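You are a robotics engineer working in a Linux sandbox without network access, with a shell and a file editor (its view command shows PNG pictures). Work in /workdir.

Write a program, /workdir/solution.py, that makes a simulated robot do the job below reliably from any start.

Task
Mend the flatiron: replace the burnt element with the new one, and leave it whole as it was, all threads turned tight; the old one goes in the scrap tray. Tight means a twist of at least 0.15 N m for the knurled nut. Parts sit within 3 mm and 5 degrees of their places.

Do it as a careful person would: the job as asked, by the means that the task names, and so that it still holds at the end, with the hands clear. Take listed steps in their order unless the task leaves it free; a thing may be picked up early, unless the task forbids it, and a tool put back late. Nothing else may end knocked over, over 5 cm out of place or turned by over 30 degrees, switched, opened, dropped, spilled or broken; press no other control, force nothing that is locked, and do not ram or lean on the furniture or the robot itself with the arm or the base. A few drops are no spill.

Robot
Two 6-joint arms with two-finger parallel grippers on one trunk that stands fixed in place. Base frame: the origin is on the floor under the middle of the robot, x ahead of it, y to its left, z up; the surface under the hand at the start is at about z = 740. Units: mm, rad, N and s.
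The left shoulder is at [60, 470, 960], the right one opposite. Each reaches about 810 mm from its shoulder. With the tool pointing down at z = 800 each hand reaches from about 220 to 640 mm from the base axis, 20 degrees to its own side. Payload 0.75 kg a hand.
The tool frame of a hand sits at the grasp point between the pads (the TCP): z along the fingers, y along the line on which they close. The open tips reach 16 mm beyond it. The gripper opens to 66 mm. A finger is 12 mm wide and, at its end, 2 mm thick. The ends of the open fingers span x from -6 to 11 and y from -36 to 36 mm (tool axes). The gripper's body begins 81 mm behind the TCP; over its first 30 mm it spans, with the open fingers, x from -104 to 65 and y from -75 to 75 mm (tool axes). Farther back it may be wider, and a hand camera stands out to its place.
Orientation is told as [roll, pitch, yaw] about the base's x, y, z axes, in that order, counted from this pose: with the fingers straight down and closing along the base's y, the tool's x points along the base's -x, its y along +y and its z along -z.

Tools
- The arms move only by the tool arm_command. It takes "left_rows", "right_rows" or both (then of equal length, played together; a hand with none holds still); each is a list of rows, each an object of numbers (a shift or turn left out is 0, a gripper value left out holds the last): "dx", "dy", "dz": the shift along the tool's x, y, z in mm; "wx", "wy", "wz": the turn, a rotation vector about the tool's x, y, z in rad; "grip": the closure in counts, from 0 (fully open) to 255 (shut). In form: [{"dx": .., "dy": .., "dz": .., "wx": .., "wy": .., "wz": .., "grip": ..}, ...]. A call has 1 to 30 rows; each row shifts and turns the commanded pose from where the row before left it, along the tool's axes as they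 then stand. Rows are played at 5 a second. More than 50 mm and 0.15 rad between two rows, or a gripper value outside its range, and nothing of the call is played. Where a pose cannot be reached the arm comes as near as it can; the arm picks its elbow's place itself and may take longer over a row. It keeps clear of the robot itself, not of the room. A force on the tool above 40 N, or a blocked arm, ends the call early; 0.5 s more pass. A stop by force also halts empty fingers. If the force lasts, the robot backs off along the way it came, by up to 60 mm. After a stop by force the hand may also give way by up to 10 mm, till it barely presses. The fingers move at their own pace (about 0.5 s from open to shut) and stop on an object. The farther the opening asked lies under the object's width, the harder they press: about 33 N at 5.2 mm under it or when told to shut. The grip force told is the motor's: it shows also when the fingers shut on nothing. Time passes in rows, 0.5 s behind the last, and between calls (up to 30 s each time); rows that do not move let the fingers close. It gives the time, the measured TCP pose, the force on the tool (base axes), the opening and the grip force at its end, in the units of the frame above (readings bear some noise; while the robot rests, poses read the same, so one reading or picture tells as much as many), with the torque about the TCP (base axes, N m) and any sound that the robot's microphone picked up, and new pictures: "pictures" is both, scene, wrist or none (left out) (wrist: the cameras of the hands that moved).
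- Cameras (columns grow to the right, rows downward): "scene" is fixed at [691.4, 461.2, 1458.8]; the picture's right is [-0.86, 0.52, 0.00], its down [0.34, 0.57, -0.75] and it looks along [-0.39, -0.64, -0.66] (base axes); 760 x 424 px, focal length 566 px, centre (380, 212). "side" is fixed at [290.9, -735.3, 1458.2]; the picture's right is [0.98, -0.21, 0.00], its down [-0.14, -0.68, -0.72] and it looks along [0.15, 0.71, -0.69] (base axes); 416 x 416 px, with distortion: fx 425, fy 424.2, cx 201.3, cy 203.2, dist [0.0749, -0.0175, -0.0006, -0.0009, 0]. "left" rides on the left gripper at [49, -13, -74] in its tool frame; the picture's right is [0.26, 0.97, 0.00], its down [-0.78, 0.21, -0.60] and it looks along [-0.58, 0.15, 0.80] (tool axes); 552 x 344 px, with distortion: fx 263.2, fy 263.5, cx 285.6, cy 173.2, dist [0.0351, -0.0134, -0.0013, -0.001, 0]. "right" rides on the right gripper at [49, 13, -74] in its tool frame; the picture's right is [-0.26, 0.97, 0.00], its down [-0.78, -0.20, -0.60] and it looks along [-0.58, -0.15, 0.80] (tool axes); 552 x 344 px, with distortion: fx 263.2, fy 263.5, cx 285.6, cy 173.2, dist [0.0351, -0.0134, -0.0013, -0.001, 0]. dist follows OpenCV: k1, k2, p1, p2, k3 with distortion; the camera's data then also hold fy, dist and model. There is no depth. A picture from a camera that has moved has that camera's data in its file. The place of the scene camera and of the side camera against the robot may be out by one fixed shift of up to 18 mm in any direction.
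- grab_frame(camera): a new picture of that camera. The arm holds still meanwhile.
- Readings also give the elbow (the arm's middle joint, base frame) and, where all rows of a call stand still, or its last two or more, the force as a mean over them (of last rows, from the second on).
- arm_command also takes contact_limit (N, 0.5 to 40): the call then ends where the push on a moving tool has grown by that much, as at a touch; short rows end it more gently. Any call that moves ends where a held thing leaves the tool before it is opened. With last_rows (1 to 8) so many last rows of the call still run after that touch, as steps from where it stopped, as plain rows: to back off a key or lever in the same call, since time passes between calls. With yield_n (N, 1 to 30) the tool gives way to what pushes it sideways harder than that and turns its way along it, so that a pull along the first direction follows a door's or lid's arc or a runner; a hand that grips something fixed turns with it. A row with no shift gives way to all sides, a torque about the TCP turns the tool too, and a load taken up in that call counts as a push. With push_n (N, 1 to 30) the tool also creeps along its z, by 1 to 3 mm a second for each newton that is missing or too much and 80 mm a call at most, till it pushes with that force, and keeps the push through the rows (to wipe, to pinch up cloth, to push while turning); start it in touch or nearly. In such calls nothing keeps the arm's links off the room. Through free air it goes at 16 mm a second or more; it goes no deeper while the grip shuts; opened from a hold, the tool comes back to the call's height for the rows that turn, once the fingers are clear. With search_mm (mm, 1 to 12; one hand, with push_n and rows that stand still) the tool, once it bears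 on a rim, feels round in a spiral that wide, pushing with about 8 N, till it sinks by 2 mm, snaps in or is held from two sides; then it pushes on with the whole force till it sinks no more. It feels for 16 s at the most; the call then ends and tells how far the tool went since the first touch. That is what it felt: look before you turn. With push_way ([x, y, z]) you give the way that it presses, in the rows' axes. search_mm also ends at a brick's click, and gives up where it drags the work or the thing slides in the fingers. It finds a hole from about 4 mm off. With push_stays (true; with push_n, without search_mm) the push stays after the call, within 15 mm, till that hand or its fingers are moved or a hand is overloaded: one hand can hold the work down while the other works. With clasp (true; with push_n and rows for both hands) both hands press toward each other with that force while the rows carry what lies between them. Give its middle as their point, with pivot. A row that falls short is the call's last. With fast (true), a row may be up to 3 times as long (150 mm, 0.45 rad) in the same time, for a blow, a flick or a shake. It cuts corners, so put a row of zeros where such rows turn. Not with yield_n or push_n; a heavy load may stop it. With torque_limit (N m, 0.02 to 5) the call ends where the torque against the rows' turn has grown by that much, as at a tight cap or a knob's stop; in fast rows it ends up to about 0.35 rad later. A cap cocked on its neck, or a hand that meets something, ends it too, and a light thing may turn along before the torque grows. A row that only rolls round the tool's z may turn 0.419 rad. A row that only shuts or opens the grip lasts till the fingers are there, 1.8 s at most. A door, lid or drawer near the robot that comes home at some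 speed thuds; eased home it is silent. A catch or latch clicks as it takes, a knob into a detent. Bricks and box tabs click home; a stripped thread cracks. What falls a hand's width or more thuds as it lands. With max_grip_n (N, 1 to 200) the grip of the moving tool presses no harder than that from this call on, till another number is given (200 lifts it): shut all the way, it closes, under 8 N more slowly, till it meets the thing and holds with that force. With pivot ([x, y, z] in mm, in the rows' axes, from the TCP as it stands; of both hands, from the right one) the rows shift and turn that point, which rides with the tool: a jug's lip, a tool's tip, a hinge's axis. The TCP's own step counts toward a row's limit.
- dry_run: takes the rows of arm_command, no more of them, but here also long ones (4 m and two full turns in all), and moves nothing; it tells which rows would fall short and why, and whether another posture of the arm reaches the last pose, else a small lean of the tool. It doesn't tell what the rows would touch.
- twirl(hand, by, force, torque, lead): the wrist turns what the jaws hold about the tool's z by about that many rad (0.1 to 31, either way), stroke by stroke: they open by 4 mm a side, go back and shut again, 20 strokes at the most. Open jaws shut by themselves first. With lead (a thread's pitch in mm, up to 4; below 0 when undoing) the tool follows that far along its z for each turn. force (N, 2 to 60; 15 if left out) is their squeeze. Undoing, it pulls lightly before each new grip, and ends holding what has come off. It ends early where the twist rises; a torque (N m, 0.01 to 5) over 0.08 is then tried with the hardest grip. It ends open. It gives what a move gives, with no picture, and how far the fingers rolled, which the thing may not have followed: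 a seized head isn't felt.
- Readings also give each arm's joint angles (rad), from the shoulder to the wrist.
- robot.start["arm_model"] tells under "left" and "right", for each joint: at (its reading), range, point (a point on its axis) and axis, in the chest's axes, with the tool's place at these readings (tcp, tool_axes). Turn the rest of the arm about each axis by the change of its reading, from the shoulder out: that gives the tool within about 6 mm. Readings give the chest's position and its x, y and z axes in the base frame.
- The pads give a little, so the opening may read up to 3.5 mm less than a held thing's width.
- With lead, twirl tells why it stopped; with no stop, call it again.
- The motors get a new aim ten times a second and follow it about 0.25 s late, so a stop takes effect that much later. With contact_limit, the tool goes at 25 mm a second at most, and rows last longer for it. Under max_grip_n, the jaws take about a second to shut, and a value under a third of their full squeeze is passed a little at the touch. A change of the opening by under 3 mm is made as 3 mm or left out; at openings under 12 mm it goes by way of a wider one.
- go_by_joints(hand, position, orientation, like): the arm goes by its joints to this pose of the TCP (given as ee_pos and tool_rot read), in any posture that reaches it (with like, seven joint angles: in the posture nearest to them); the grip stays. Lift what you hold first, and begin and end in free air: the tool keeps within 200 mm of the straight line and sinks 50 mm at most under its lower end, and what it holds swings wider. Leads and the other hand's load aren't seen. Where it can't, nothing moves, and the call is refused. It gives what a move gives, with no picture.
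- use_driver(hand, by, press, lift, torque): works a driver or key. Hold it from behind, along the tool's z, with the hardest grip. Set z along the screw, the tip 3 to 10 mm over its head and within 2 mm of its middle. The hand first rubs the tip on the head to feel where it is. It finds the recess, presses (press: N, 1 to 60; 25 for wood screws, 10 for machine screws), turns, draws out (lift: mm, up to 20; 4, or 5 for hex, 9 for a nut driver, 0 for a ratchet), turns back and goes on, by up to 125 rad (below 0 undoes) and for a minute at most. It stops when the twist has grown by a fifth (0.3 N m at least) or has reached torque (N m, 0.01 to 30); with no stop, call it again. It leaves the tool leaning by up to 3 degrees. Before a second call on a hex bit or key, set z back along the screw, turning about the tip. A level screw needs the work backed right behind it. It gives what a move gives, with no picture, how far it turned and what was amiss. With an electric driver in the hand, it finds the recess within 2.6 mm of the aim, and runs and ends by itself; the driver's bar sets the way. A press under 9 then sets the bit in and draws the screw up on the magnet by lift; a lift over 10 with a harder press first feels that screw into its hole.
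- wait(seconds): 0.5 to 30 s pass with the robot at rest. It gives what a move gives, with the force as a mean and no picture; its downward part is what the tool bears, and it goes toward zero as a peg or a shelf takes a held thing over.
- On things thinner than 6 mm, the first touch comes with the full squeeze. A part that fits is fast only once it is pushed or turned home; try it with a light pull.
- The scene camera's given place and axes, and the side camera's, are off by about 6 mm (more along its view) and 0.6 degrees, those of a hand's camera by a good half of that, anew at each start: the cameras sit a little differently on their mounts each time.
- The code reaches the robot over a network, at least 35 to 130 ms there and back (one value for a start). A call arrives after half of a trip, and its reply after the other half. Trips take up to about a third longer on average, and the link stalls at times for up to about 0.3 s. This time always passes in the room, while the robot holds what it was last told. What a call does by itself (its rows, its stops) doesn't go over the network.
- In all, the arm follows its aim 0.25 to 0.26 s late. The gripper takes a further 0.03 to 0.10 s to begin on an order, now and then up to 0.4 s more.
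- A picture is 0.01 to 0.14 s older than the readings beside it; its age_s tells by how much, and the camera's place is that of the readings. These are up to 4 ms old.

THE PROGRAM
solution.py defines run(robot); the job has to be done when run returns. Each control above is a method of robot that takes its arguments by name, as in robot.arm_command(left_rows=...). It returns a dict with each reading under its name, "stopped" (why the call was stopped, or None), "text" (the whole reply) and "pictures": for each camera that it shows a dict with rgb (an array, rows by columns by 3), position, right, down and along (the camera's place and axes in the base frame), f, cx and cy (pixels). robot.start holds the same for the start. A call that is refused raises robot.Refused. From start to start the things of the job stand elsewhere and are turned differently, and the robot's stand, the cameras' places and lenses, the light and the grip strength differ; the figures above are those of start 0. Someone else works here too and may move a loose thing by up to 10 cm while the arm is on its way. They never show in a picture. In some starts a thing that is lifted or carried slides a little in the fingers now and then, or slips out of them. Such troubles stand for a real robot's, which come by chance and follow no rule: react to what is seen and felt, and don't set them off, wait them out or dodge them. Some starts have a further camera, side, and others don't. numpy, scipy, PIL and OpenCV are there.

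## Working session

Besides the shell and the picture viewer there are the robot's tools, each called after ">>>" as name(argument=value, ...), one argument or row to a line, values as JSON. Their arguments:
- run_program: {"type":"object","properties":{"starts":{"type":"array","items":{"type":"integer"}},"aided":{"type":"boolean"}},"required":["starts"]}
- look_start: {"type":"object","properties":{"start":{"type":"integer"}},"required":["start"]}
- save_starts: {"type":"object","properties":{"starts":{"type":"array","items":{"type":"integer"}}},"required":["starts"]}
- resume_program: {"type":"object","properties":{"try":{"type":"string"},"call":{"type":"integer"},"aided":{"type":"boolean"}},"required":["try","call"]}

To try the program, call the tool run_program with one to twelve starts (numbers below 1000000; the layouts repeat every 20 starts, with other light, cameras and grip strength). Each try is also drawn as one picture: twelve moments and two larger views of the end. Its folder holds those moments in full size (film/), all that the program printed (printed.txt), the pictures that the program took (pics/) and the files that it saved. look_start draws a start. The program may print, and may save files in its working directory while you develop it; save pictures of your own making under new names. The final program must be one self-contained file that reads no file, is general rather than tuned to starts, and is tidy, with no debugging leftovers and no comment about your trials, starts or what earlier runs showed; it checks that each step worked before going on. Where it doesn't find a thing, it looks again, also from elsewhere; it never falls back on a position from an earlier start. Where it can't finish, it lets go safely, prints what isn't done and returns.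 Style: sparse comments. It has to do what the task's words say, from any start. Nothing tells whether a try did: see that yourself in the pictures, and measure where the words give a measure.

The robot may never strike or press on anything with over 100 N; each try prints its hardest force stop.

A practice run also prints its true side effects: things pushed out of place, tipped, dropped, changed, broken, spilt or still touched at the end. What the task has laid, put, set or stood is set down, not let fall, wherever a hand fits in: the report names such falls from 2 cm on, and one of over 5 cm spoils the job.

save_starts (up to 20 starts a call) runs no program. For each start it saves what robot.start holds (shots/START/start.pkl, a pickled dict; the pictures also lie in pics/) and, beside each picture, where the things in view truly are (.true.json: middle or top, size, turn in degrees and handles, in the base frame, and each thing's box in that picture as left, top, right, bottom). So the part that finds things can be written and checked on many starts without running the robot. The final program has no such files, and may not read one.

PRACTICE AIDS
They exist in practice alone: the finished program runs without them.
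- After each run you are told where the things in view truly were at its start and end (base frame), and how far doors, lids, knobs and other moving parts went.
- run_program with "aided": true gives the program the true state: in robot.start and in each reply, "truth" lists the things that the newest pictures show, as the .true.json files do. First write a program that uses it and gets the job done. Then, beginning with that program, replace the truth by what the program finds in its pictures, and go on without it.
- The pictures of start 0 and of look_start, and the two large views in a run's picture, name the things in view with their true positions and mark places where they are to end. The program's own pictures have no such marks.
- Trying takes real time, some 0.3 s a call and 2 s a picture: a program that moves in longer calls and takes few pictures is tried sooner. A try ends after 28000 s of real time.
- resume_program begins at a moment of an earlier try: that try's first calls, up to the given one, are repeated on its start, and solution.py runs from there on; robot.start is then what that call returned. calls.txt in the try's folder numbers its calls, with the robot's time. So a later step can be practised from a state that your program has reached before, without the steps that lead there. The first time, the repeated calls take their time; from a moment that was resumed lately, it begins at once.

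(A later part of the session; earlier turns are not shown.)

```bash
cd /workdir; cat dev/c_shapes.py dev/d_bench.py
```

```text
# ---------------------------------------------------------------- shapes

# How the inside of an edge differs from its outside, in the terms of View.tones.
DARK, COOL, WARM, RED, ANY = (-1, 0, 0), (0, 1, 0), (0, -1, 0), (0, 0, 1), (0, 0, 0)
PALE, DULL, METAL = (0.7, -0.3, -0.6), (-0.8, 0, -0.6), (-0.3, 1, 0)


def solid(pts, shrink=0.0):
    """Outward planes of the convex hull of the points."""
    planes = spatial.ConvexHull(np.array(pts, float)).equations
    return planes[np.unique(planes.round(3), axis=0, return_index=True)[1]] + [0, 0, 0, shrink]


def box(xs, ys, zs):
    return [(x, y, z) for x in xs for y in ys for z in zs]


def oblong(x0, x1, half, z):
    return np.array([(x0, -half, z), (x1, -half, z), (x1, half, z), (x0, half, z)], float)


def circle(x, radius, z, n=16):
    a = np.arange(n) * 2 * math.pi / n
    return np.c_[x + radius * np.cos(a), radius * np.sin(a), np.full(n, z)]


def boat(heel, nose, halves, z):
    side = np.c_[[heel, -62, -22, 2, 28, 54, 80, 105, nose], halves, np.full(9, z)]
    return np.r_[side * [1, -1, 1], side[::-1]]


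def level(pts, z):
    return np.asarray(pts) * [1, 1, 0] + UP * z


class Shape:
    """Edge points with their directions and tones, and convex solids that hide what lies behind them."""

    def __init__(self, outline, grip=None, flare=1.0):
        self.outline, self.grip = outline, grip
        self.size = np.linalg.norm(outline[:, :2], axis=1).max()
        rim = np.linspace(outline, np.roll(outline, 1, 0), 5, endpoint=False).reshape(-1, 3)
        self.footprint = level(np.concatenate([rim * flare * k for k in (1, 0.6, 0.2)]), 0)
        self.points = self.along = self.out = self.tones = np.zeros((0, 3))
        self.radius = self.wall = self.limit = np.zeros(0)
        self.solids = []

    def add(self, points, along, tone, out=None, radius=0.0, wall=0.0, limit=99.0):
        """With a radius the points are a rod's axis. Where a wall of that height faces the camera, its foot
        is the edge. The edge is sought only where the search is narrower than limit (mm)."""
        along = np.broadcast_to(unit(along), points.shape)
        out = np.cross(along, UP) if out is None else out
        self.points, self.along = np.r_[self.points, points], np.r_[self.along, along]
        self.out = np.r_[self.out, np.broadcast_to(out, points.shape)]
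        self.tones = np.r_[self.tones, np.broadcast_to(tone, points.shape)]
        self.radius = np.r_[self.radius, np.full(len(points), radius)]
        self.wall = np.r_[self.wall, np.full(len(points), wall)]
        self.limit = np.r_[self.limit, np.full(len(points), limit)]

    def line(self, a, b, tone, gap=4.0, **options):
        a, b = np.array(a, float), np.array(b, float)
        n = max(1, round(np.linalg.norm(b - a) / gap))
        self.add(a + (np.arange(n)[:, None] + 0.5) / n * (b - a), b - a, tone, **options)

    def loop(self, corners, tone, gap=4.0, **options):
        for a, b in zip(corners, np.roll(corners, -1, 0)):
            self.line(a, b, tone, gap, **options)

    def ring(self, x, radius, z, tone, n=16, **options):
        self.add(circle(x, radius, z, n), np.cross(UP, circle(0, 1, 0, n)), tone, **options)

    def rod(self, a, b, radius, tone, gap=3.0, **options):
        for side in (radius, -radius):
            self.line(a, b, tone, gap, radius=side, **options)

    def block(self, pts, low, high):
        self.solids.append(solid(np.r_[level(pts, low), level(pts, high)], 0.6))


# The parts of the iron: x runs to the nose from midway between the studs, z up from the part's foot.
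STUDS, STUD_TOP, KNOB = (77.4, -77.4), 55.0, -39.3

# Where a part is taken, where that point lies between the pads, its width and weight, and how the hand may stand.
Grip = namedtuple("Grip", "point pad width opening weight headings")
LENGTHWISE, ROUND = (0.0, math.pi), np.radians(np.arange(0, 360, 15))
BY_KNOB = Grip((KNOB, 0, 15), (2.7, 0, 8), 16.7, 34, 0.3, ROUND)
BY_RIB = Grip((3.5, 0, 17.5), (2.7, 0, 8), 11.6, 32, 4.9, LENGTHWISE)
BY_HANDLE = Grip((1.5, 0, 75), (2.7, 0, 3), 18.7, 42, 2.5, LENGTHWISE)
BY_KNURL = Grip((0, 0, 10), (0.7, 0, 9.5), 20.3, 32, 0.2, ROUND)


def sole_shape():
    s = Shape(boat(-101.5, 130, [47.3, 52.2, 53.6, 51.9, 47.4, 40.2, 30, 16.8, 1.1], 9))
    s.loop(s.outline, COOL)
    for x in STUDS:
        s.rod((x, 0, 20), (x, 0, 42), 2.65, ANY, limit=3)
        s.rod((x, 0, 43), (x, 0, 53), 2.85, ANY, 2, limit=3)
        s.block(circle(x, 2.8, 0, 6), 10, STUD_TOP)
    s.block(s.outline, 0, 9)
    return s


def element_shape(new):
    s = Shape(boat(-93.5, 113.4, [40.2, 43.5, 44.9, 43.4, 39, 31.5, 21, 8, 3.2], 2), BY_KNOB)
    s.loop(s.outline, PALE if new else DULL, 3, wall=1.5)
    s.ring(KNOB, 8.9, 21, COOL if new else ANY, 20, wall=19, limit=99 if new else 3)
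    for x in STUDS:
        s.ring(x, 3.3, 2, DARK if new else ANY, 12, limit=3)
    for x in np.arange(-88.5, 70, 5):
        for side in (1, -1):
            for end in (1, -1):
                s.line((x + 1.1 * end, 14 * side, 2), (x + 1.1 * end, (28 - x / 8) * side, 2), METAL if new else DARK,
                       15, out=(end, 0, 0), limit=1.6)
    s.block(s.outline, 0, 2)
    s.block(circle(KNOB, 8.5, 0, 8), 2, 21)
    return s


def plate_shape():
    s = Shape(boat(-94.2, 115, [41, 44.4, 45.8, 44.3, 39.7, 32.2, 21.6, 8.7, 2.8], 6), BY_RIB)
    s.loop(s.outline, DULL, 3, wall=5)
    s.ring(KNOB, 10, 6, ANY, limit=2)
    for x in STUDS:
        s.ring(x, 3.6, 6, DARK, 12, limit=3)
    s.loop(oblong(-22.5, 27, 5.7, 21), ANY, limit=2)
    s.block(s.outline, 0, 6)
    s.block(oblong(-22.5, 27, 5.7, 0), 6, 21)
    return s


def cover_shape():
    s = Shape(boat(-96.4, 118.8, [43, 46.8, 48.2, 46.6, 42, 34.7, 24.3, 11.2, 3], 31), BY_HANDLE, (1.08, 1.12, 1))
    s.loop(s.outline, COOL, 3)
    s.loop(oblong(-51.7, 51.7, 13.6, 35), DARK, wall=3)
    s.rod((-26, 0, 75), (26, 0, 75), 8.6, DARK, 5)
    s.solids.append(solid(np.r_[s.outline, level(s.outline, -3) * (1.09, 1.13, 1)], 0.6))
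    s.block(oblong(-48, 48, 8, 0), 68, 83)
    for x in (-42, 42):
        s.block(circle(x, 10, 0, 8), 36, 76)
    return s


def nut_shape():
    s = Shape(circle(0, 10.9, 15.7, 8), BY_KNURL)
    s.ring(0, 10.9, 15.7, WARM, 24, wall=11.5)
    s.ring(0, 3.3, 15.2, DARK, 16, limit=5)
    s.block(s.outline, 4, 15.7)
    return s


def board_shape():
    s = Shape(oblong(-310, 310, 145, 0))
    s.loop(s.outline, WARM, 8)
    return s


def tray_shape():
    s = Shape(oblong(-123.5, 123.5, 61.5, 21))
    s.loop(s.outline, RED, 6, wall=15)
    s.block(s.outline, 0, 4)
    for a, b in zip(s.outline, np.roll(s.outline, -1, 0)):
        s.block([a, b, a * (0.96, 0.92, 1), b * (0.96, 0.92, 1)], 0, 21)
    return s


def fingertips_shape():
    s = Shape(oblong(-2, 7, 33, 16))
    for side in (1, -1):
        for a, b, out, gap in (((-1.8, 33, 16), (7.2, 33, 16), (0, 0, 1), 0.9),
                               ((-13.3, 36.2, -15), (-1.8, 33, 16), (-1, 0, 0), 3.3),
                               ((7.2, 37.7, 16), (13.4, 51.3, -15), (0, side, 0), 3.3)):
            s.line(np.multiply(a, (1, side, 1)), np.multiply(b, (1, side, 1)), DARK, gap, out=out)
    return s


def hand_points(width):
    """Points on the outside of a hand, in its tool frame."""
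    w, sections = width / 2, np.array([(-2, 8, 4, 16), (-13, 14, 18, -15), (-17, 19, 32, -35)])
    sections = np.r_[np.linspace(*sections[:2], 5), np.linspace(*sections[1:], 4)[1:]]
    fingers = [box(np.linspace(x0, x1, 4), (-w - y, -w - y / 2, -w, w, w + y / 2, w + y), (z,))
               for x0, x1, y, z in sections]
    palm = box(np.linspace(-104, 65, 9), np.linspace(-75, 75, 8), (-81, -110, -140))
    return np.concatenate(fingers + [box((-20, 0, 22), np.linspace(-75, 75, 11), (-55,)), palm,
                                     box((35, 52, 70), np.linspace(-30, 30, 5), (-68,))])


FINGER = [solid(box((-3, 9), (-0.5, 4), (17,)) + box((-14, 15), (2, 20), (-15,)) + box((-20, 20), (2, 46), (-50,))),
          solid(box((-20, 22), (5, 60), (-38, -80)))]
PALM = solid(box((-104, 65), (-75, 75), (-70, -260)))


# ---------------------------------------------------------------- the bench

SURFACE, CRUISE = 740.0, 130.0
EVERY_WAY = np.radians(np.arange(0, 360, 2.5))
CHOCKS = frame((24.5, -60, 0))  # where the board holds the iron
RESTING = spread(5, 1.5, 0.3, 4)
WIDE = (16, 12, 8, 6, 4, 3, 2, 2, 1.5, 1.5)
# Survey of the left hand, mirrored for the right: x and y looked at, heading, pitch, roll.
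SURVEY = ((440, 220, 0.5, 0.1, -0.25), (440, 100, -0.2, -0.15, 0.0), (450, 0, -0.8, 0.4, 0.0),
          (420, 60, -1.05, 0.1, 0.3), (400, -20, -1.7, 0.35, -0.2), (420, 150, -2.3, -0.1, 0.2),
          (420, 200, -1.5, 0.0, 0.0))


class Bench:
    """What is known of the things on the board, and the means to look at them and move among them."""

    def __init__(self, robot):
        self.robot = robot
        self.arms = [Arm(robot, "left"), Arm(robot, "right")]
        self.board, self.tray = Thing("board", board_shape()), Thing("scrap tray", tray_shape())
        self.sole, self.plate = Thing("sole", sole_shape()), Thing("pressure plate", plate_shape())
        self.old, self.new = Thing("burnt element", element_shape(False)), Thing("new element", element_shape(True))
        self.cover = Thing("cover", cover_shape())
        self.nuts = [Thing(name, nut_shape()) for name in ("front nut", "rear nut")]

    @property
    def scene(self):
        things = [self.tray, self.sole, self.old, self.new, self.plate, self.cover, *self.nuts]
        return [thing for thing in things if thing.pose is not None]

    @property
    def floor(self):
        return SURFACE + 12 if self.board.pose is None else self.board.pose[2, 3]

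    def other(self, arm):
        return self.arms[1 - self.arms.index(arm)]

    def sunk(self, pts, margin, but=None):
        """How far the deepest point lies under the top of the board or of a thing within margin of it."""
        depth = self.floor - pts[:, 2].min()
        for thing in self.scene:
            local = apply(inv(thing.pose), pts)
            for planes in thing.shape.solids if thing is not but else ():
                out = local @ planes[:, :3].T + planes[:, 3]
                over = out[:, np.abs(planes[:, 2]) < 0.9].max(1) < margin
                depth = max(depth, -out[over, planes[:, 2].argmax()].min(initial=1e3))
        return depth

    def travel(self, arm, goal):
        """Goes up, across and down, so that the hand and its load pass over everything."""
        start, pts, low = arm.pose, hand_points(arm.width), self.floor + 20
        if arm.load:
            pts = np.r_[pts, apply(arm.hold, arm.load.shape.footprint)]
        way = [between(start, goal, s) for s in np.linspace(0, 1, 25)]
        top = low + 22 + self.sunk(np.concatenate([apply(raised(T, low - T[2, 3]), pts) for T in way]), 15, arm.load)
        if not arm.load:
            top = max(top, self.floor + CRUISE)
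        up, over = (arm.eased(raised(T, top - T[2, 3])) if T[2, 3] < top - 4 else T for T in (start, goal))
        stops = [up, over, goal]
        q, p = arm.real.ik(up, arm.q), arm.real.ik(over, arm.resting)
        if q is not None and p is not None and abs(q[5] - p[5]) > 2:
            stops.insert(1, frame(between(up, over, 0.5)[:3, 3], arm.real.fk((q + p) / 2)[:3, :3]))
        for before, stop in zip([start] + stops, stops):
            if stop is not before:
                arm.move(stop, 20 if arm.load else 35)

    def make_way(self, arm):
        """Sends the other arm to its rest."""
        other = self.other(arm)
        if apart(other.pose, other.rest)[0] > 60:
            self.travel(other, other.rest)

    def snap(self, arm):
        picture = self.robot.grab_frame(camera=arm.side)["pictures"][arm.side]
        arm.tell(camera_pose(picture) @ inv(arm.told_mount))
        return View(arm, picture, self.arms)

    @staticmethod
    def viewpoint(arm, point, distance, heading, pitch=0.0, roll=0.0):
        """The pose from which the camera sees the point just over the gap between the fingers."""
        T = hand_pose(point, heading, pitch, roll)
        return T @ frame(-arm.mount[:3, 3] - distance * unit((-0.45, 0.12 * arm.outward, 0.88)))

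    def look(self, arm, point, distance, headings):
        """Pictures of a point, one for each heading from which the arm can see it."""
        views = []
        for heading in headings:
            poses = (self.viewpoint(arm, point, distance, heading, pitch) for pitch in np.arange(0, 0.9, 0.1))
            pose = next((T for T in (raised(T, max(0, self.floor + CRUISE - T[2, 3])) for T in poses)
                         if arm.reaches(T)), None)
            if pose is not None:
                self.make_way(arm)
                self.travel(arm, pose)
                if arm.width < 60 and not arm.load:
                    arm.grip(66)
                views.append(self.snap(arm))
        return views

    def search(self, thing, views, centre, radius, feet, yaws=EVERY_WAY, room=RESTING, loose=STEADY, finder=lying):
        """Sets the thing to the pose near centre that suits the pictures best, if any suits them well."""
        poses = [T for foot in feet for T in finder(views, thing.shape, centre, radius, foot, yaws)]
        others = [other for other in self.scene if other is not thing]
        trials = [Thing(thing.name, thing.shape, T) for T in poses + [thing.pose] * (thing.pose is not None)]
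        for trial in trials:
            adjust(views, {trial: room}, others, WIDE[2:], loose=loose)
            for view in views:
                view.nudge = np.zeros(6)
        near = lambda a, b: a.pose is not None and np.hypot(*(a.pose - b.pose)[:2, 3]) < 15
        taken = [other for other in others if not near(thing, other) and other.shape.grip]
        trials = [trial for trial in trials if trial.seen > min(0.4 * len(thing.shape.points), 90)
                  and not any(near(trial, other) for other in taken)]
        best = max(trials, key=lambda trial: trial.score, default=None)
        if best is None or best.score < 0.5:
            return False
        thing.pose, thing.score = best.pose, best.score
        return True

    def fit_camera(self, arm, views):
        """Finds the camera's place on the hand from the fingers, which alone stay sharp in the mean picture."""
        mean = copy.copy(views[0])
        mean.tones, mean.hands = np.mean([view.tones for view in views], 0), []
        tool = arm.real.fk(mean.q)
        trials = [Thing("fingertips", fingertips_shape(), tool @ frame(d))
                  for d in itertools.product((0, -6, 6), repeat=3)]
        for trial in trials:
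            adjust([mean], {trial: spread(5, 5, 0.35, 0.35)}, reaches=(30, 25, 20, 15, 12, 10, 8, 6, 5, 4, 3, 2, 2),
                   loose=STEADY)
        tips = max(trials, key=lambda trial: trial.score)
        if tips.score < 0.7:
            raise Trouble(f"the {arm.side} camera does not show its fingers")
        arm.expected[12:] = twist(inv(tips.pose) @ tool, np.eye(4))
        arm.calibrate(arm.expected.copy())

    def refine(self, views, marks):
        """Fits the errors of both arms together with the things that are known to lie level."""
        flats = [thing for thing in (self.board, self.cover, self.new) if thing.pose is not None]
        for thing in flats:
            thing.pose = flat(*thing.pose[:3, 3], yaw_of(thing.pose))
        adjust(views, {thing: spread(5, 5, 0.02, 2) for thing in flats}, self.scene,
               (8, 6, 4, 3, 2, 2, 1.5, 1.5, 1.5), marks, self.arms)

    def survey(self, aside, distance):
        """Calibrates both arms by what their cameras share, and finds everything."""
        views = []
        for thing in (self.board, *self.scene):
            thing.pose = None
        for arm in self.arms:
            arm.calibrate(np.zeros(18))
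            self.make_way(arm)
            arm.grip(66)
            own, s = [], arm.outward
            for x, y, heading, pitch, roll in SURVEY:
                point = (x + aside[0], y * s + aside[1], SURFACE)
                self.travel(arm, arm.eased(self.viewpoint(arm, point, distance, heading * s, pitch, roll * s)))
                own.append(self.snap(arm))
            self.fit_camera(arm, own)
            views += own
        adjust(views, {}, reaches=(60, 40, 25, 15, 10, 6, 4, 3, 2, 1.5), marks=Marks(views), arms=self.arms)
        if not any(self.search(self.cover, views, (450, 0), 300, [SURFACE + 22 + dz], room=spread(5, 8, 1, 4), loose=3)
                   for dz in (0, 14, -14)):
            raise Trouble("the iron was not found")
        middle = self.cover.pose[:3, 3]
        for arm in self.arms[::-1]:
            views += self.look(arm, middle + UP * 30, 200, arm.bearing(middle) + arm.outward * np.array([0.6, -0.6]))
        marks = Marks(views)
        self.refine(views, marks)
        floor, yaw = self.cover.pose[2, 3] - 10, yaw_of(self.cover.pose)
        self.board.pose = self.cover.pose @ inv(CHOCKS) @ frame((0, 0, -10))
        self.search(self.board, views, middle, 130, [floor], [yaw], spread(10, 3, 1, 3), 1)
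        self.search(self.new, views, middle, 350, [floor + 10], room=spread(5, 5, 1, 4), loose=1)
        self.search(self.tray, views, middle, 350, [floor], EVERY_WAY[:72], spread(5, 3, 1, 4), 2)
        self.refine(views, marks)
        if self.board.score < 0.4:
            raise Trouble("the board was not found")
```

```bash
cd /workdir; cat dev/c_vision.py
```

```text
# ---------------------------------------------------------------- pictures

class View:
    """A wrist picture, its camera pose, and where both hands were."""

    def __init__(self, arm, picture, hands):
        self.arm, self.q, self.nudge = arm, arm.q, np.zeros(6)
        self.hands = [(hand, hand.q, hand.width) for hand in hands]
        self.rgb = picture["rgb"]
        self.focal = np.array([picture["f"], picture.get("fy", picture["f"])])
        self.centre = np.array([picture["cx"], picture["cy"]]) - 0.5
        self.dist = np.array(picture.get("dist", np.zeros(5)), float)
        self.size = np.array(self.rgb.shape[1::-1])
        # Brightness, blue against red, and red against green; the last two ignore shadows.
        r, g, b = np.moveaxis(cv2.GaussianBlur(self.rgb.astype(np.float32), (0, 0), 0.7) + 12, 2, 0)
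        total = r + g + b
        self.tones = np.dstack([np.sqrt(total / 191), 3 * (b - r) / total, 3 * (r - g) / total])

    @property
    def pose(self):
        return twisted(self.arm.real.fk(self.q) @ self.arm.mount, self.nudge)

    def project(self, pts):
        """Pixels of the points, how they change with the points, and which are in the picture."""
        T = self.pose
        p = (pts - T[:3, 3]) @ T[:3, :3]
        z = np.maximum(p[:, 2:], 5.0)
        n = p[:, :2] / z
        r2 = np.minimum((n ** 2).sum(1, keepdims=True), 2.0)
        k1, k2, p1, p2 = self.dist[:4]
        gain = 1 + k1 * r2 + k2 * r2 ** 2
        uv = (n * (gain + 2 * (n @ [p2, p1])[:, None]) + r2 * [p2, p1]) * self.focal + self.centre
        J = np.concatenate([np.broadcast_to(np.eye(2), (len(n), 2, 2)), -n[:, :, None]], 2)
        J = J * (gain * self.focal / z)[:, :, None] @ T[:3, :3].T
        return uv, J, (p[:, 2] > 20) & (uv > 3).all(1) & (uv < self.size - 4).all(1)

    def rays(self, uv):
        K = np.array([[self.focal[0], 0, self.centre[0]], [0, self.focal[1], self.centre[1]], [0, 0, 1]])
        n = cv2.undistortPoints(np.asarray(uv, float).reshape(-1, 1, 2), K, self.dist).reshape(-1, 2)
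        return unit(np.c_[n, np.ones(len(n))]) @ self.pose[:3, :3].T

    def clear(self, pts, things=()):
        """Which points neither the hands nor the things hide."""
        solids = [(thing.pose, planes) for thing in things for planes in thing.shape.solids]
        for hand, q, width in self.hands:
            tool = hand.real.fk(q)
            for side in (1, -1):
                finger = tool @ np.diag([1, side, 1, 1]) @ frame((0, width / 2, 0))
                solids += [(finger, planes) for planes in FINGER]
            if hand is not self.arm:
                solids.append((tool, PALM))
        eye, free = self.pose[:3, 3], np.ones(len(pts), bool)
        for T, planes in solids:
            normals = planes[:, :3] @ T[:3, :3].T
            out = normals @ (eye - T[:3, 3]) + planes[:, 3]
            slope = (pts - eye) @ normals.T
            t = -out / np.where(np.abs(slope) < 1e-9, 1e-9, slope)
            enter, leave = np.where(slope < 0, t, 0).max(1), np.where(slope < 0, 1, t).min(1)
            free &= enter >= np.minimum(leave, 1)
        return free

    def sample(self, uv):
        uv = uv.astype(np.float32)
        return cv2.remap(self.tones, uv[..., 0], uv[..., 1], cv2.INTER_LINEAR, borderMode=cv2.BORDER_REPLICATE)

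    def edges(self, thing, things, reach):
        """For the visible edge points of a thing: their step in tone across the edge, every half pixel."""
        shape, T = thing.shape, thing.pose
        pts, along, out = apply(T, shape.points), shape.along @ T[:3, :3].T, shape.out @ T[:3, :3].T
        sight = pts - self.pose[:3, 3]
        aside = shape.radius[:, None] * unit(np.cross(along, sight) + 1e-9)
        down = np.outer(shape.wall * ((sight * out).sum(1) < 0), -T[:3, 2])
        pts, out = pts + aside + down, np.where(aside.any(1, keepdims=True), aside, out)
        uv, J, ok = self.project(pts)
        ok &= self.clear(pts, things) & (shape.limit * np.linalg.norm(J[:, 0], axis=1) > reach)
        index = np.flatnonzero(ok)
        if len(index) == 0:
            return None
        pts, uv, J, tone = pts[ok], uv[ok], J[ok], shape.tones[ok]
        along, out = (np.einsum("nij,nj->ni", J, v[ok]) for v in (along, out))
        along = unit(along)
        normal = along[:, ::-1] * [1, -1]
        normal *= np.where((normal * out).sum(1, keepdims=True) < 0, -1, 1)
        steps = np.arange(-2 * reach - 2, 2 * reach + 3) / 2
        line = uv[:, None] + steps[:, None] * normal[:, None]
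        profile = sum(self.sample(line + k * along[:, None]) for k in (-1, 0, 1)) / 3
        step = profile[:, :-2] - profile[:, 2:]
        signed = np.einsum("nsc,nc->ns", step, tone)
        response = np.where(tone.any(1, keepdims=True), signed, np.linalg.norm(step, axis=2))
        return index, pts, np.einsum("ni,nij->nj", normal, J), steps[1:-1], response

    def match(self, thing, things, reach):
        """Edge points, their pixel shift per mm, the way to the edge found nearby, and its weight."""
        found = self.edges(thing, things, reach)
        if found is None:
            return np.zeros(0, int), np.zeros((0, 3)), np.zeros((0, 3)), np.zeros(0), np.zeros(0)
        index, pts, gain, steps, response = found
        left, mid, right = response[:, :-2], response[:, 1:-1], response[:, 2:]
        strength = np.maximum(mid - 0.012, 0)
        strength = strength / (strength + 0.04) * ((mid >= left) & (mid > right))
        best = np.arange(len(mid)), (strength * np.exp(-2 * (steps[1:-1] / reach) ** 2)).argmax(1)
        bend = np.maximum(2 * mid - left - right, 1e-6)[best]
        miss = steps[1:-1][best[1]] + np.clip((right - left)[best] / bend, -1, 1) / 4
        return index, pts, gain, miss, strength[best]


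class Thing:
    """A shape at a pose; spread says how far (mm, rad) a fit may take it from where it was expected."""

    def __init__(self, name, shape, pose=None):
        self.name, self.shape, self.pose = name, shape, pose
        self.score = self.seen = 0


def lever(gain, pts, T):
    return np.concatenate([gain, np.cross(pts - T[:3, 3], gain)], -1)


VIEW_SPREAD, STEADY = spread(0.35, 0.35, 0.08, 0.08), 0.01
ARM_SPREAD = np.r_[np.radians([1.2, 1.2, 1.2, 3, 3, 4]), spread(5, 3, 0.5, 0.5), spread(0.3, 0.3, 0.35, 0.35)]


def adjust(views, free, scene=(), reaches=(6, 4, 3, 2, 2, 1.5, 1.5), marks=None, arms=(), loose=1.0):
    """Fits the things in free (thing: spread) and the cameras to the pictures, and with arms their errors too."""
    things, scene = list(free), list({*scene, *free})
    nv, size = len(views), 6 * (len(views) + len(free))
    priors = [thing.pose for thing in things]
    sigma = np.concatenate([np.outer(np.broadcast_to(loose, nv), VIEW_SPREAD).ravel()] + [free[t] for t in things]
                           + [ARM_SPREAD] * len(arms))
    for reach in reaches:
        H, g = np.zeros((size, size)), np.zeros(size)
        poses = [view.pose for view in views]
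        for k, thing in enumerate(things):
            hits, seen = np.zeros((2, nv))
            for i, view in enumerate(views):
                _, pts, gain, miss, weight = view.match(thing, scene, reach)
                hits[i], seen[i] = ((weight > 0.15) & (np.abs(miss) < 0.9)).sum(), len(pts)
                weight = weight / (1 + (miss / (0.3 * reach)) ** 2) ** 2 / max(0.6, 0.3 * reach) ** 2
                J = np.c_[-lever(gain, pts, poses[i]), lever(gain, pts, thing.pose)]
                cols = np.r_[6 * i:6 * i + 6, 6 * (nv + k):6 * (nv + k) + 6]
                H[np.ix_(cols, cols)] += J.T * weight @ J
                g[cols] += J.T @ (weight * miss)
            thing.seen = seen.sum()
            thing.score = (hits / (seen + 30)).sum() / max((seen / (seen + 30)).sum(), 1e-6)
        if marks:
            marks.add(H, g, views, reach)
        B = np.eye(size, len(sigma))
        for i, (view, T) in enumerate(zip(views, poses)):
            if view.arm in arms:
                at = size + 18 * arms.index(view.arm)
                B[6 * i:6 * i + 6, at:at + 18] = view.arm.sway(view.q, T[:3, 3])
        now = np.concatenate([view.nudge for view in views]
                             + [twist(t.pose, p) for t, p in zip(things, priors)]
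                             + [arm.errors - arm.expected for arm in arms])
        d = np.linalg.solve(B.T @ H @ B + np.diag(sigma ** -2), B.T @ g - now / sigma ** 2)
        for i, view in enumerate(views):
            view.nudge = view.nudge + d[6 * i:6 * i + 6]
        for k, thing in enumerate(things):
            thing.pose = twisted(thing.pose, d[6 * (nv + k):6 * (nv + k) + 6])
        for arm, e in zip(arms, d[size:].reshape(-1, 18)):
            arm.calibrate(arm.errors + e)
        if marks:
            marks.follow((B @ d)[:6 * nv])


class Marks:
    """Spots of texture that several pictures share."""

    def __init__(self, views):
        sift, found = cv2.SIFT_create(nfeatures=1000, contrastThreshold=0.012), []
        for view in views:
            keys, text = sift.detectAndCompute(cv2.cvtColor(view.rgb, cv2.COLOR_RGB2GRAY), None)
            if len(keys) < 8:
                found.append((np.zeros((0, 2)), np.zeros((0, 3)), np.zeros((0, 128))))
                continue
            uv = np.array([key.pt for key in keys]) - 0.25
            rays = view.rays(uv)
            ok = view.clear(view.pose[:3, 3] + 500 * rays)
            found.append((uv[ok], rays[ok], np.sqrt(text / text.sum(1, keepdims=True))[ok]))
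        first = np.cumsum([0] + [len(f[0]) for f in found])
        links = [first[[i, j]] + pair for i in range(len(views)) for j in range(i)
                 for pair in self.pairs(views[i], views[j], found[i], found[j])]
        if len(links) < 60:
            raise Trouble("the pictures share too little texture to calibrate the arms")
        graph = sparse.coo_matrix((np.ones(len(links)), np.array(links).T), (first[-1],) * 2)
        track = sparse.csgraph.connected_components(graph, directed=False)[1]
        owner = np.repeat(np.arange(len(views)), np.diff(first))
        uv, rays = (np.concatenate([f[k] for f in found]) for k in (0, 1))
        eyes = np.array([view.pose[:3, 3] for view in views])[owner]
        seen, points = [], []
        for label in np.flatnonzero(np.bincount(track) > 1):
            k = np.flatnonzero(track == label)
            across = np.eye(3) - rays[k, :, None] * rays[k, None]
            if len(set(owner[k])) == len(k) and np.linalg.eigvalsh(across.mean(0))[0] > 0.004:
                point = np.linalg.solve(across.sum(0), np.einsum("nij,nj->i", across, eyes[k]))
                if ((point - eyes[k]) * rays[k]).sum(1).min() > 60:
                    seen += [(owner[m], len(points), m) for m in k]
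                    points.append(point)
        self.view, self.point, keep = np.array(seen).T
        self.uv, self.points = uv[keep], np.array(points)

    @staticmethod
    def pairs(a, b, found_a, found_b):
        (_, rays_a, text_a), (_, rays_b, text_b) = found_a, found_b
        if min(len(rays_a), len(rays_b)) < 12:
            return []
        A, B = a.pose, b.pose
        gap = np.sqrt(np.maximum(2 - 2 * text_a @ text_b.T, 0))
        j, two = gap.argmin(1), np.partition(gap, 1, axis=1)
        i = np.flatnonzero((two[:, 0] < 0.8 * two[:, 1]) & (gap.argmin(0)[j] == np.arange(len(j))))
        across = np.cross(rays_a[i], rays_b[j[i]])
        i = i[np.abs(across @ (A - B)[:3, 3]) < 60 * np.linalg.norm(across, axis=1)]
        if len(i) < 12:
            return []
        p, q = rays_a[i] @ A[:3, :3], rays_b[j[i]] @ B[:3, :3]
        good = cv2.findEssentialMat(p[:, :2] / p[:, 2:], q[:, :2] / q[:, 2:], np.eye(3), cv2.RANSAC, 0.999, 0.004)[1]
        i = i[good.ravel() > 0] if good is not None else i[:0]
        return np.c_[i, j[i]] if len(i) >= 10 else []

    def add(self, H, g, views, reach):
        """Adds what the marks say about the cameras, with the marks themselves solved for."""
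        n, size = len(self.points), 6 * len(views)
        own, pull, mixed = np.tile(1e-5 * np.eye(3), (n, 1, 1)), np.zeros((n, 3)), np.zeros((n, 3, size))
        errors = []
        for i, view in enumerate(views):
            rows = self.view == i
            k, cols = self.point[rows], slice(6 * i, 6 * i + 6)
            uv, J, _ = view.project(self.points[k])
            miss = self.uv[rows] - uv
            errors.append(np.linalg.norm(miss, axis=1))
            weight = (1 / (1 + (errors[-1] / (0.5 * reach)) ** 2) / max(0.6, 0.1 * reach) ** 2)[:, None, None]
            C = -lever(J, self.points[k, None], view.pose)
            H[cols, cols] += np.einsum("nai,naj->ij", weight * C, C)
            g[cols] += np.einsum("nai,na->i", weight * C, miss)
            own[k] += np.einsum("nai,naj->nij", weight * J, J)
            pull[k] += np.einsum("nai,na->ni", weight * J, miss)
            mixed[k, :, cols] = np.einsum("nai,naj->nij", weight * J, C)
        self.error = np.median(np.concatenate(errors))
        self.drift, self.give = np.linalg.solve(own, pull[..., None])[..., 0], np.linalg.solve(own, mixed)
        H[:size, :size] -= mixed.reshape(-1, size).T @ self.give.reshape(-1, size)
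        g[:size] -= mixed.reshape(-1, size).T @ self.drift.ravel()

    def follow(self, moves):
        self.points = self.points + self.drift - self.give @ moves


def contour(shape):
    """Points on the shape's outline, their outward directions, its tones, and which tone each point has."""
    use = (np.abs(shape.points[:, 2] - shape.outline[0, 2]) < 4.5) & (shape.limit > 4) & shape.tones.any(1)
    tones, kinds = np.unique(shape.tones[use], axis=0, return_inverse=True)
    return shape.points[use], shape.out[use], tones, kinds.ravel()


def evidence(views, tones, centre, axis, z):
    """For each tone, a map of the way in which the pictures show edges of that tone at height z."""
    grid = np.stack(np.meshgrid(centre[0] + axis, centre[1] + axis, [z], indexing="ij"), -1).reshape(-1, 3)
    field, weight = np.zeros((len(tones), len(axis), len(axis), 2), np.float32), 0.5
    for view in views:
        uv, _, ok = view.project(grid)
        ok[ok] = view.clear(grid[ok])
        ok = ndimage.binary_erosion(ok.reshape(len(axis), -1), iterations=3)
        plan = cv2.GaussianBlur(view.sample(uv.reshape(len(axis), -1, 2)), (0, 0), 0.9)
        for f, tone in zip(field, tones):
            slope = np.stack(np.gradient(plan @ tone), -1)
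            f -= slope / (np.linalg.norm(slope, axis=2, keepdims=True) + 0.025) * ok[..., None]
        weight = weight + ok[..., None]
    return (field / weight).astype(np.float32)


def lying(views, shape, centre, radius, foot, yaws, count=3):
    """Level poses within radius of centre at which the pictures show the shape's outline, best first."""
    pts, out, tones, kinds = contour(shape)
    cell = 1.0 if shape.size < 30 else 2.0 if shape.size < 200 else 3.0
    half, n = math.ceil(shape.size / cell) + 1, math.ceil(radius / cell)
    field = evidence(views, tones, centre, np.arange(-n - half, n + half + 1) * cell, foot + shape.outline[0, 2])
    scores = np.zeros((len(yaws), 2 * n + 1, 2 * n + 1), np.float32)
    for score, yaw in zip(scores, yaws):
        R = rot((0, 0, yaw))
        for kind, f in enumerate(field):
            template = np.zeros((2 * half + 1, 2 * half + 1, 2), np.float32)
            cells = np.round(pts[kinds == kind] @ R[:2].T / cell).astype(int) + half
            np.add.at(template, tuple(cells.T), out[kinds == kind] @ R[:2].T)
            score += cv2.matchTemplate(f, template, cv2.TM_CCORR)
    best, poses = scores.max(0), []
    for _ in range(count):
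        i, j = np.unravel_index(best.argmax(), best.shape)
        yaw = yaws[scores[:, i, j].argmax()]
        poses.append(flat(centre[0] + (i - n) * cell, centre[1] + (j - n) * cell, foot, yaw))
        best[max(0, i - 6):i + 7, max(0, j - 6):j + 7] = -np.inf
    return poses


def leaning(views, shape, centre, radius, floor, yaws, count=12):
    """The same for poses that are tilted or raised, as after a fall, on a grid of 4 mm."""
    pts, out, tones, kinds = contour(shape)
    half, n, rise = math.ceil(shape.size / 4) + 4, math.ceil(radius / 4), 18
    axis = np.arange(-n - half, n + half + 0.5, 0.5) * 4
    field = np.stack([evidence(views, tones, centre, axis, floor + 4 * k) for k in range(rise + 28)], 3)
    field = np.moveaxis(ndimage.gaussian_filter(field, (0, 0.8, 0.8, 0, 0))[:, ::2, ::2], 4, 1).copy()
    found, few = [], slice(None, None, math.ceil(len(pts) / 60))
    for yaw, pitch, roll in itertools.product(yaws, np.arange(-0.5, 0.51, 0.1), np.arange(-1, 1.01, 0.2)):
        R = rot((0, 0, yaw)) @ rot((0, pitch, 0)) @ rot((roll, 0, 0))
        turned = pts[few] @ R.T
        low = turned[:, 2].min()
        cells = np.round((turned - UP * low) / 4).astype(int) + [half, half, 0]
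        if cells[:, 2].max() < 28:
            score = sum(a * f[0, i:i + 2 * n + 1, j:j + 2 * n + 1, k:k + rise]
                        + b * f[1, i:i + 2 * n + 1, j:j + 2 * n + 1, k:k + rise]
                        for (i, j, k), (a, b), f in
                        zip(cells, (out[few] @ R[:2].T).tolist(), (field[kind] for kind in kinds[few])))
            at = 4 * (np.array(np.unravel_index(score.argmax(), score.shape)) - [n, n, 0])
            found.append((score.max(), frame(at + np.r_[centre[:2], floor - low], R)))
    poses = []
    for _, T in sorted(found, key=lambda f: -f[0]):
        if len(poses) < count and all(apart(T, P) @ np.r_[1, 80] > 20 for P in poses):
            poses.append(T)
    return poses
```

```bash
cd /workdir; sed -n 1,290p dev/f_job.py
```

```text
# ---------------------------------------------------------------- the job

HELD, STANDING = spread(3, 2, 3, 2), spread(3, 0.7, 0.1, 1.5)
# Offsets that are tried in turn where a part will not go over the studs.
PROBES = ((0, 0), (0, 0), (1.3, 0), (-1.3, 0), (0, 1.3), (0, -1.3), (1.3, 1.3), (-1.3, -1.3), (1.3, -1.3), (-1.3, 1.3))
# Ways in which a part may have slid between the pads: along them, out of them, and turned.
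SLIDES = [(0, 0, 0)] + [s * np.array(d) for d in ((4, 0, 0), (0, 4, 0), (0, 0, 0.08), (0, 0, 0.2)) for s in (1, -1)]
STROKE, THREAD = 1.2, 6.0
SNUG, TIGHT = 0.12, 0.27  # N m as read, with the wrist's own friction
# Room on the board (x, y, yaw) for the nuts and, beside the iron, for the big parts.
POCKETS = [(x, y, yaw) for x, y in ((154, -120), (-112, -14), (108, -124)) for yaw in LENGTHWISE]
LANE = [(-204, 72, 0), (-135, 72, 0), (-45, 50, 0), (36, 72, 0), (66, 58, -0.45), (96, 46, -0.85)]
EXTRA_TRIP = 0.4


def grasp(grip, heading, pitch):
    """The pose of the hand in the frame of the part."""
    return hand_pose(grip.point, heading, pitch) @ inv(frame(grip.pad))


def arrange(poses):
    for thing, pose in poses.items():
        thing.pose = pose


def backed(T, distance):
    return T @ frame((0, 0, -distance))


class Job(Bench):
    def __init__(self, robot):
        super().__init__(robot)
        self.seats = {self.old: frame(10 * UP), self.new: frame(10 * UP), self.plate: frame(12 * UP),
                      self.cover: frame(10 * UP), **{nut: frame((x, 0, 42)) for nut, x in zip(self.nuts, STUDS)}}
        self.fitted = set(self.seats) - {self.new}
        self.undone = {nut: 0.0 for nut in self.nuts}  # in turns, of 1 mm each
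        self.screwed = set(self.nuts)
        self.parking = {}

    # -------- knowing where things are

    def restack(self, measured):
        """Carries a measurement of one part of the iron over to the others."""
        if measured in self.fitted and measured not in self.nuts:
            T = measured.pose @ inv(self.seats[measured])
            self.sole.pose = flat(*T[:3, 3], yaw_of(T))
        for part in self.fitted - {measured}:
            part.pose = self.sole.pose @ self.seats[part]

    def offset(self, thing):
        """How far its holes lie beside the studs, and how high above its seat."""
        holes = [(0, 0, 0)] if thing in self.nuts else [(x, 0, 0) for x in STUDS]
        miss = apply(inv(self.sole.pose @ self.seats[thing]) @ thing.pose, holes) - holes
        return np.linalg.norm(miss[:, :2], axis=1).max(), miss[:, 2].max()

    def locate(self, thing, arm):
        """Looks at a thing from two sides, and all round if it is not near its place."""
        small = thing in self.nuts
        yaws = [yaw_of(self.sole.pose)] if small else EVERY_WAY
        centre, foot = (self.sole.pose[:3, 3], None) if thing.pose is None else (thing.pose[:3, 3], thing.pose[2, 3])
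        point, views = np.r_[centre[:2], self.floor + 25], []
        if foot is not None:
            views = self.look(arm, point, 170 if small else 220, arm.bearing(point) + arm.outward * np.r_[0.6, -0.6])
        if not (views and self.search(thing, views, centre, 110, [foot], yaws)):
            for hand in (arm, self.other(arm)):
                views += self.look(hand, point, 300, hand.bearing(point) + np.r_[-0.7, 0, 0.7])
            seek = partial(self.search, thing, views, centre, room=spread(5, 8, 8, 4))
            fallen = [] if small or foot is None else [(90, yaw_of(thing.pose) + np.arange(-0.7, 0.71, 0.07)),
                                                       (140, EVERY_WAY[::2])]
            if not (seek(200 if small else 320, self.floor + np.r_[0, 10, 22, -11, 45], yaws)
                    or any(seek(radius, [self.floor], turns, finder=leaning) for radius, turns in fallen)):
                raise Trouble(f"the {thing.name} was not found")
        if thing in self.seats:
            side, height = self.offset(thing)
            (self.fitted.add if side < 7 and height < 10 else self.fitted.discard)(thing)
            self.restack(thing)

    def refit(self, views, free, loose=STEADY, starts=None):
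        """Follows small changes; the first of the things must show well, else all is left as it was."""
        first, results = next(iter(free)), []
        before = {thing: thing.pose for thing in free}
        tries = [(T, WIDE[3:]) for T in starts or [first.pose]] + [(first.pose, WIDE)]
        for k, (start, reaches) in enumerate(tries):
            arrange({**before, first: start})
            for view in views:
                view.nudge = np.zeros(6)
            adjust(views, free, self.scene, reaches, loose=loose)
            results.append((first.score * (first.seen > 12) - 0.03 * (k > 0), {thing: thing.pose for thing in free}))
        first.score, poses = max(results, key=lambda result: result[0])
        arrange(poses if first.score > 0.45 else before)
        return first.score > 0.45

    def check_iron(self, arm):
        if not self.refit([self.snap(arm)], {self.cover: STANDING}):
            self.locate(self.cover, arm)
            raise Slip("the iron has moved")
        self.restack(self.cover)

    @staticmethod
    def feel(arm, thing=None):
        thing = thing or arm.load
        if abs(arm.width - thing.shape.grip.width) > 3:
            raise Slip(f"the {thing.name} is not properly between the fingers")

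    def inspect(self, arm, watchers=()):
        """Measures how the load sits in the hand; with the other hand's views, against the sole too."""
        self.feel(arm)
        thing, views = arm.load, [self.snap(arm), *watchers]
        x, y, z = apply(arm.hold, thing.shape.grip.point)
        starts = [arm.pose @ frame((x + dx, 0, z + dz), rot((0, turn, 0))) @ frame((-x, -y, -z)) @ arm.hold
                  for dx, dz, turn in SLIDES]
        room = spread(1.5, 0.7, 1, 0.01) if thing in self.nuts else HELD
        free = {thing: room, self.sole: STANDING} if watchers else {thing: room}
        if not self.refit(views, free, [STEADY] + [3] * len(watchers), starts):
            raise Slip(f"the {thing.name} has shifted in the hand")
        arm.hold = inv(arm.pose) @ thing.pose
        self.restack(self.sole)

    # -------- choosing arms, grasps and places

    def suits(self, arm, hand, thing):
        if not (arm.reaches(hand) and arm.reaches(raised(hand, 55), arm.STRETCHED + 0.04)):
            return False
        pts = hand_points(thing.shape.grip.opening)
        return self.sunk(np.r_[apply(hand, pts), apply(backed(hand, 25), pts)], 3, thing) < 0

    @staticmethod
    def strain(arm, thing, heading):
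        """A small cost for reaching far and for turning the wrist far."""
        place = thing.pose[:3, 3]
        turn = wrap(yaw_of(thing.pose) + heading - arm.bearing(place))
        return 1e-4 * np.linalg.norm(place - arm.shoulder) + 0.01 * turn ** 2

    def burden(self, arm, hand, thing):
        """A cost that grows steeply as the shoulder nears its strength; infinite where the hand cannot be."""
        if not self.suits(arm, hand, thing):
            return math.inf
        moment = arm.moment(arm.real.ik(hand, arm.resting), thing.shape.grip.weight)
        return 5 * max(0, moment + 1.3 - arm.STRENGTH) ** 2

    def plan(self, thing, goals):
        """The easiest way to bring the thing to one of the goals: its cost, arm, grasp and goal."""
        grip, best = thing.shape.grip, (math.inf, None, None, None)
        ways = [(pitch + pitch ** 2 + 0.1 * abs(math.sin(heading)) + self.strain(arm, thing, heading), arm, heading, pitch)
                for arm in self.arms for heading in grip.headings for pitch in np.arange(0, 1.1, 0.07)]
        for lean, arm, *way in sorted(ways, key=lambda way: way[0]):
            G = grasp(grip, *way)
            here = self.burden(arm, thing.pose @ G, thing) if lean < best[0] else math.inf
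            for goal in goals if lean + here < best[0] else ():
                cost = lean + max(here, self.burden(arm, goal @ G, thing))
                if cost < best[0]:
                    best = cost, arm, G, goal
        return best

    def bays(self, thing, wishes, holder=None):
        """For each wished place on the board the nearest free one; those that had to shift least come first."""
        def free(T):
            pts = apply(T, thing.shape.footprint + UP)
            return ((np.abs(apply(inv(self.board.pose), pts)[:, :2]) < (306, 146)).all()
                    and self.sunk(pts, 9, thing) < 0
                    and (holder is None or self.suits(holder, T @ inv(holder.hold), thing)))
        spots = {}
        for dx, dy in sorted(itertools.product(range(-150, 151, 6), repeat=2), key=np.linalg.norm):
            for k, (x, y, yaw) in enumerate(wishes):
                T = self.board.pose @ flat(x + dx, y + dy, 0, yaw)
                if k not in spots and free(T):
                    spots[k] = T
            if len(spots) == len(wishes) or (spots and math.hypot(dx, dy) > 40):
                break
        return list(spots.values())

    def tray_bays(self):
        middle = flat(*self.tray.pose[:2, 3], self.floor + 4, yaw_of(self.tray.pose))
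        return [middle @ flat(0, 0, 0, yaw) @ frame((-10, 0, 0)) for yaw in LENGTHWISE]

    def in_tray(self, pose):
        return (np.abs((inv(self.tray.pose) @ pose)[:2, 3]) < (60, 30)).all()

    def imagine(self, thing, spots):
        """Supposes the thing at each spot to which it can be brought, and gives the cost of that."""
        before = thing.pose
        for cost, spot in [(self.plan(thing, [spot])[0], spot) for spot in spots]:
            if cost < math.inf:
                thing.pose = spot
                yield cost
        thing.pose = before

    def route(self, thing, goals):
        """The cost of reaching the goals, and the goals of the first trip: a stop where the other arm has to go on."""
        cost = self.plan(thing, goals)[0]
        if cost < math.inf:
            return cost, goals
        return min(((first + self.plan(thing, goals)[0] + EXTRA_TRIP, [thing.pose])
                    for first in self.imagine(thing, self.bays(thing, LANE))),
                   key=lambda way: way[0], default=(cost, goals))

    def share_lane(self):
        """Chooses where the parts wait. Where the plate is best left in the tray, the burnt element waits too."""
        parts = self.cover, self.plate, self.old, self.new
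        poses = lambda: {part: part.pose for part in parts}
        mended, best = {self.cover: self.cover.pose, self.plate: self.plate.pose, self.new: None}, math.inf
        for cover in self.imagine(self.cover, self.bays(self.cover, LANE)):
            for plate in self.imagine(self.plate, self.bays(self.plate, LANE) + self.tray_bays()):
                waits = self.in_tray(self.plate.pose)
                spots = self.bays(self.old, LANE) if waits else self.tray_bays()
                for old in self.imagine(self.old, spots if cover + plate < best else ()):
                    cost, parking = cover + plate + old, poses()
                    if waits and cost < best:
                        arrange(mended)
                        cost += self.route(self.old, self.tray_bays())[0] + EXTRA_TRIP
                        arrange(parking)
                    if cost < best:
                        best, self.parking = cost, parking
        if not self.parking:
            raise Trouble("there is no room for the parts within reach")

    def places(self, thing):
        """The chosen place for a part to wait in, or any other if that can no longer be used."""
        chosen = self.parking.get(thing, thing.pose)
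        T = inv(self.board.pose) @ chosen
        spots = self.tray_bays() if self.in_tray(chosen) else self.bays(thing, [(*T[:2, 3], yaw_of(T))])
        return spots if self.plan(thing, spots)[1] else self.bays(thing, LANE)

    # -------- handling

    def approach(self, arm, thing, G):
        """Brings the open fingers round the thing, and checks on the way that it is still there."""
        self.make_way(arm)
        self.travel(arm, backed(thing.pose @ G, 45))
        arm.grip(thing.shape.grip.opening)
        if not self.refit([self.snap(arm)], {thing: spread(2, 0.3, 0.1, 0.7)}):
            raise Slip(f"the {thing.name} has moved")
        self.restack(thing)
        arm.settle(backed(thing.pose @ G, 26), 1.0, 3.0, 3)
        arm.move(backed(thing.pose @ G, 6), 8)
        arm.settle(thing.pose @ G, 1.2, 1.3, 3)

    def clasp(self, arm, thing):
        arm.grip(0)
        hold = inv(arm.pose) @ thing.pose
        self.feel(arm, thing)
        arm.load, arm.hold = thing, shifted(hold, (0, -apply(hold, thing.shape.grip.point)[1], 0))

    def lift(self, arm):
        """Raises the load; off the studs in stages, so that a jammed part does not take the iron along."""
        thing, low = arm.load, arm.pose
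        if thing in self.fitted:
            rise = self.sole.pose[2, 3] + STUD_TOP + 12 - thing.pose[2, 3]
            for height in np.linspace(0, rise, 2 + int(max(rise, 0) / 16))[1:]:
                for step, stir in ((8, 0), (1, 2)):
                    arm.move(raised(low, height), step, False, stir)
                    if arm.pose[2, 3] > low[2, 3] + height - 9:
                        break
                else:
                    raise Slip(f"the {thing.name} jams on the studs")
            self.fitted.remove(thing)
        else:
            arm.move(raised(low, 25), 8)
        self.inspect(arm)

    def release(self, arm):
        thing, arm.load = arm.load, None
        arm.grip(thing.shape.grip.opening if thing else 40)
        arm.move(arm.eased(backed(arm.pose, 45)), 12)

    def set_down(self, arm, goal):
        thing = arm.load
        self.travel(arm, arm.eased(raised(goal, 35) @ inv(arm.hold)))
        self.inspect(arm)
        if self.in_tray(goal):
            if not self.refit([self.snap(arm)], {self.tray: spread(3, 0.3, 0.1, 1)}):
                self.locate(self.tray, arm)
            goal = min(self.tray_bays(), key=lambda T: apart(T, goal)[1])
            self.travel(arm, arm.eased(raised(goal, 35) @ inv(arm.hold)))
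        arm.settle(raised(goal, 9) @ inv(arm.hold), 1.5, 2.5, 3)
        self.feel(arm)
        arm.move(raised(goal, -4) @ inv(arm.hold), 4, free=False)
        self.feel(arm)
        if thing.pose[2, 3] > goal[2, 3] + 6:
            raise Slip(f"something lies under the {thing.name}")
        self.release(arm)
        thing.pose = goal

    def watch(self, arm):
        """Pictures from two sides by the other hand, from as near to the studs as the hands allow."""
        eye, views = self.other(arm), []
        held = spatial.cKDTree(np.concatenate([apply(raised(arm.pose, dz), hand_points(30)) for dz in (20, -20, -55)]))
        middle = apply(self.sole.pose, (10, 0, 40))
```

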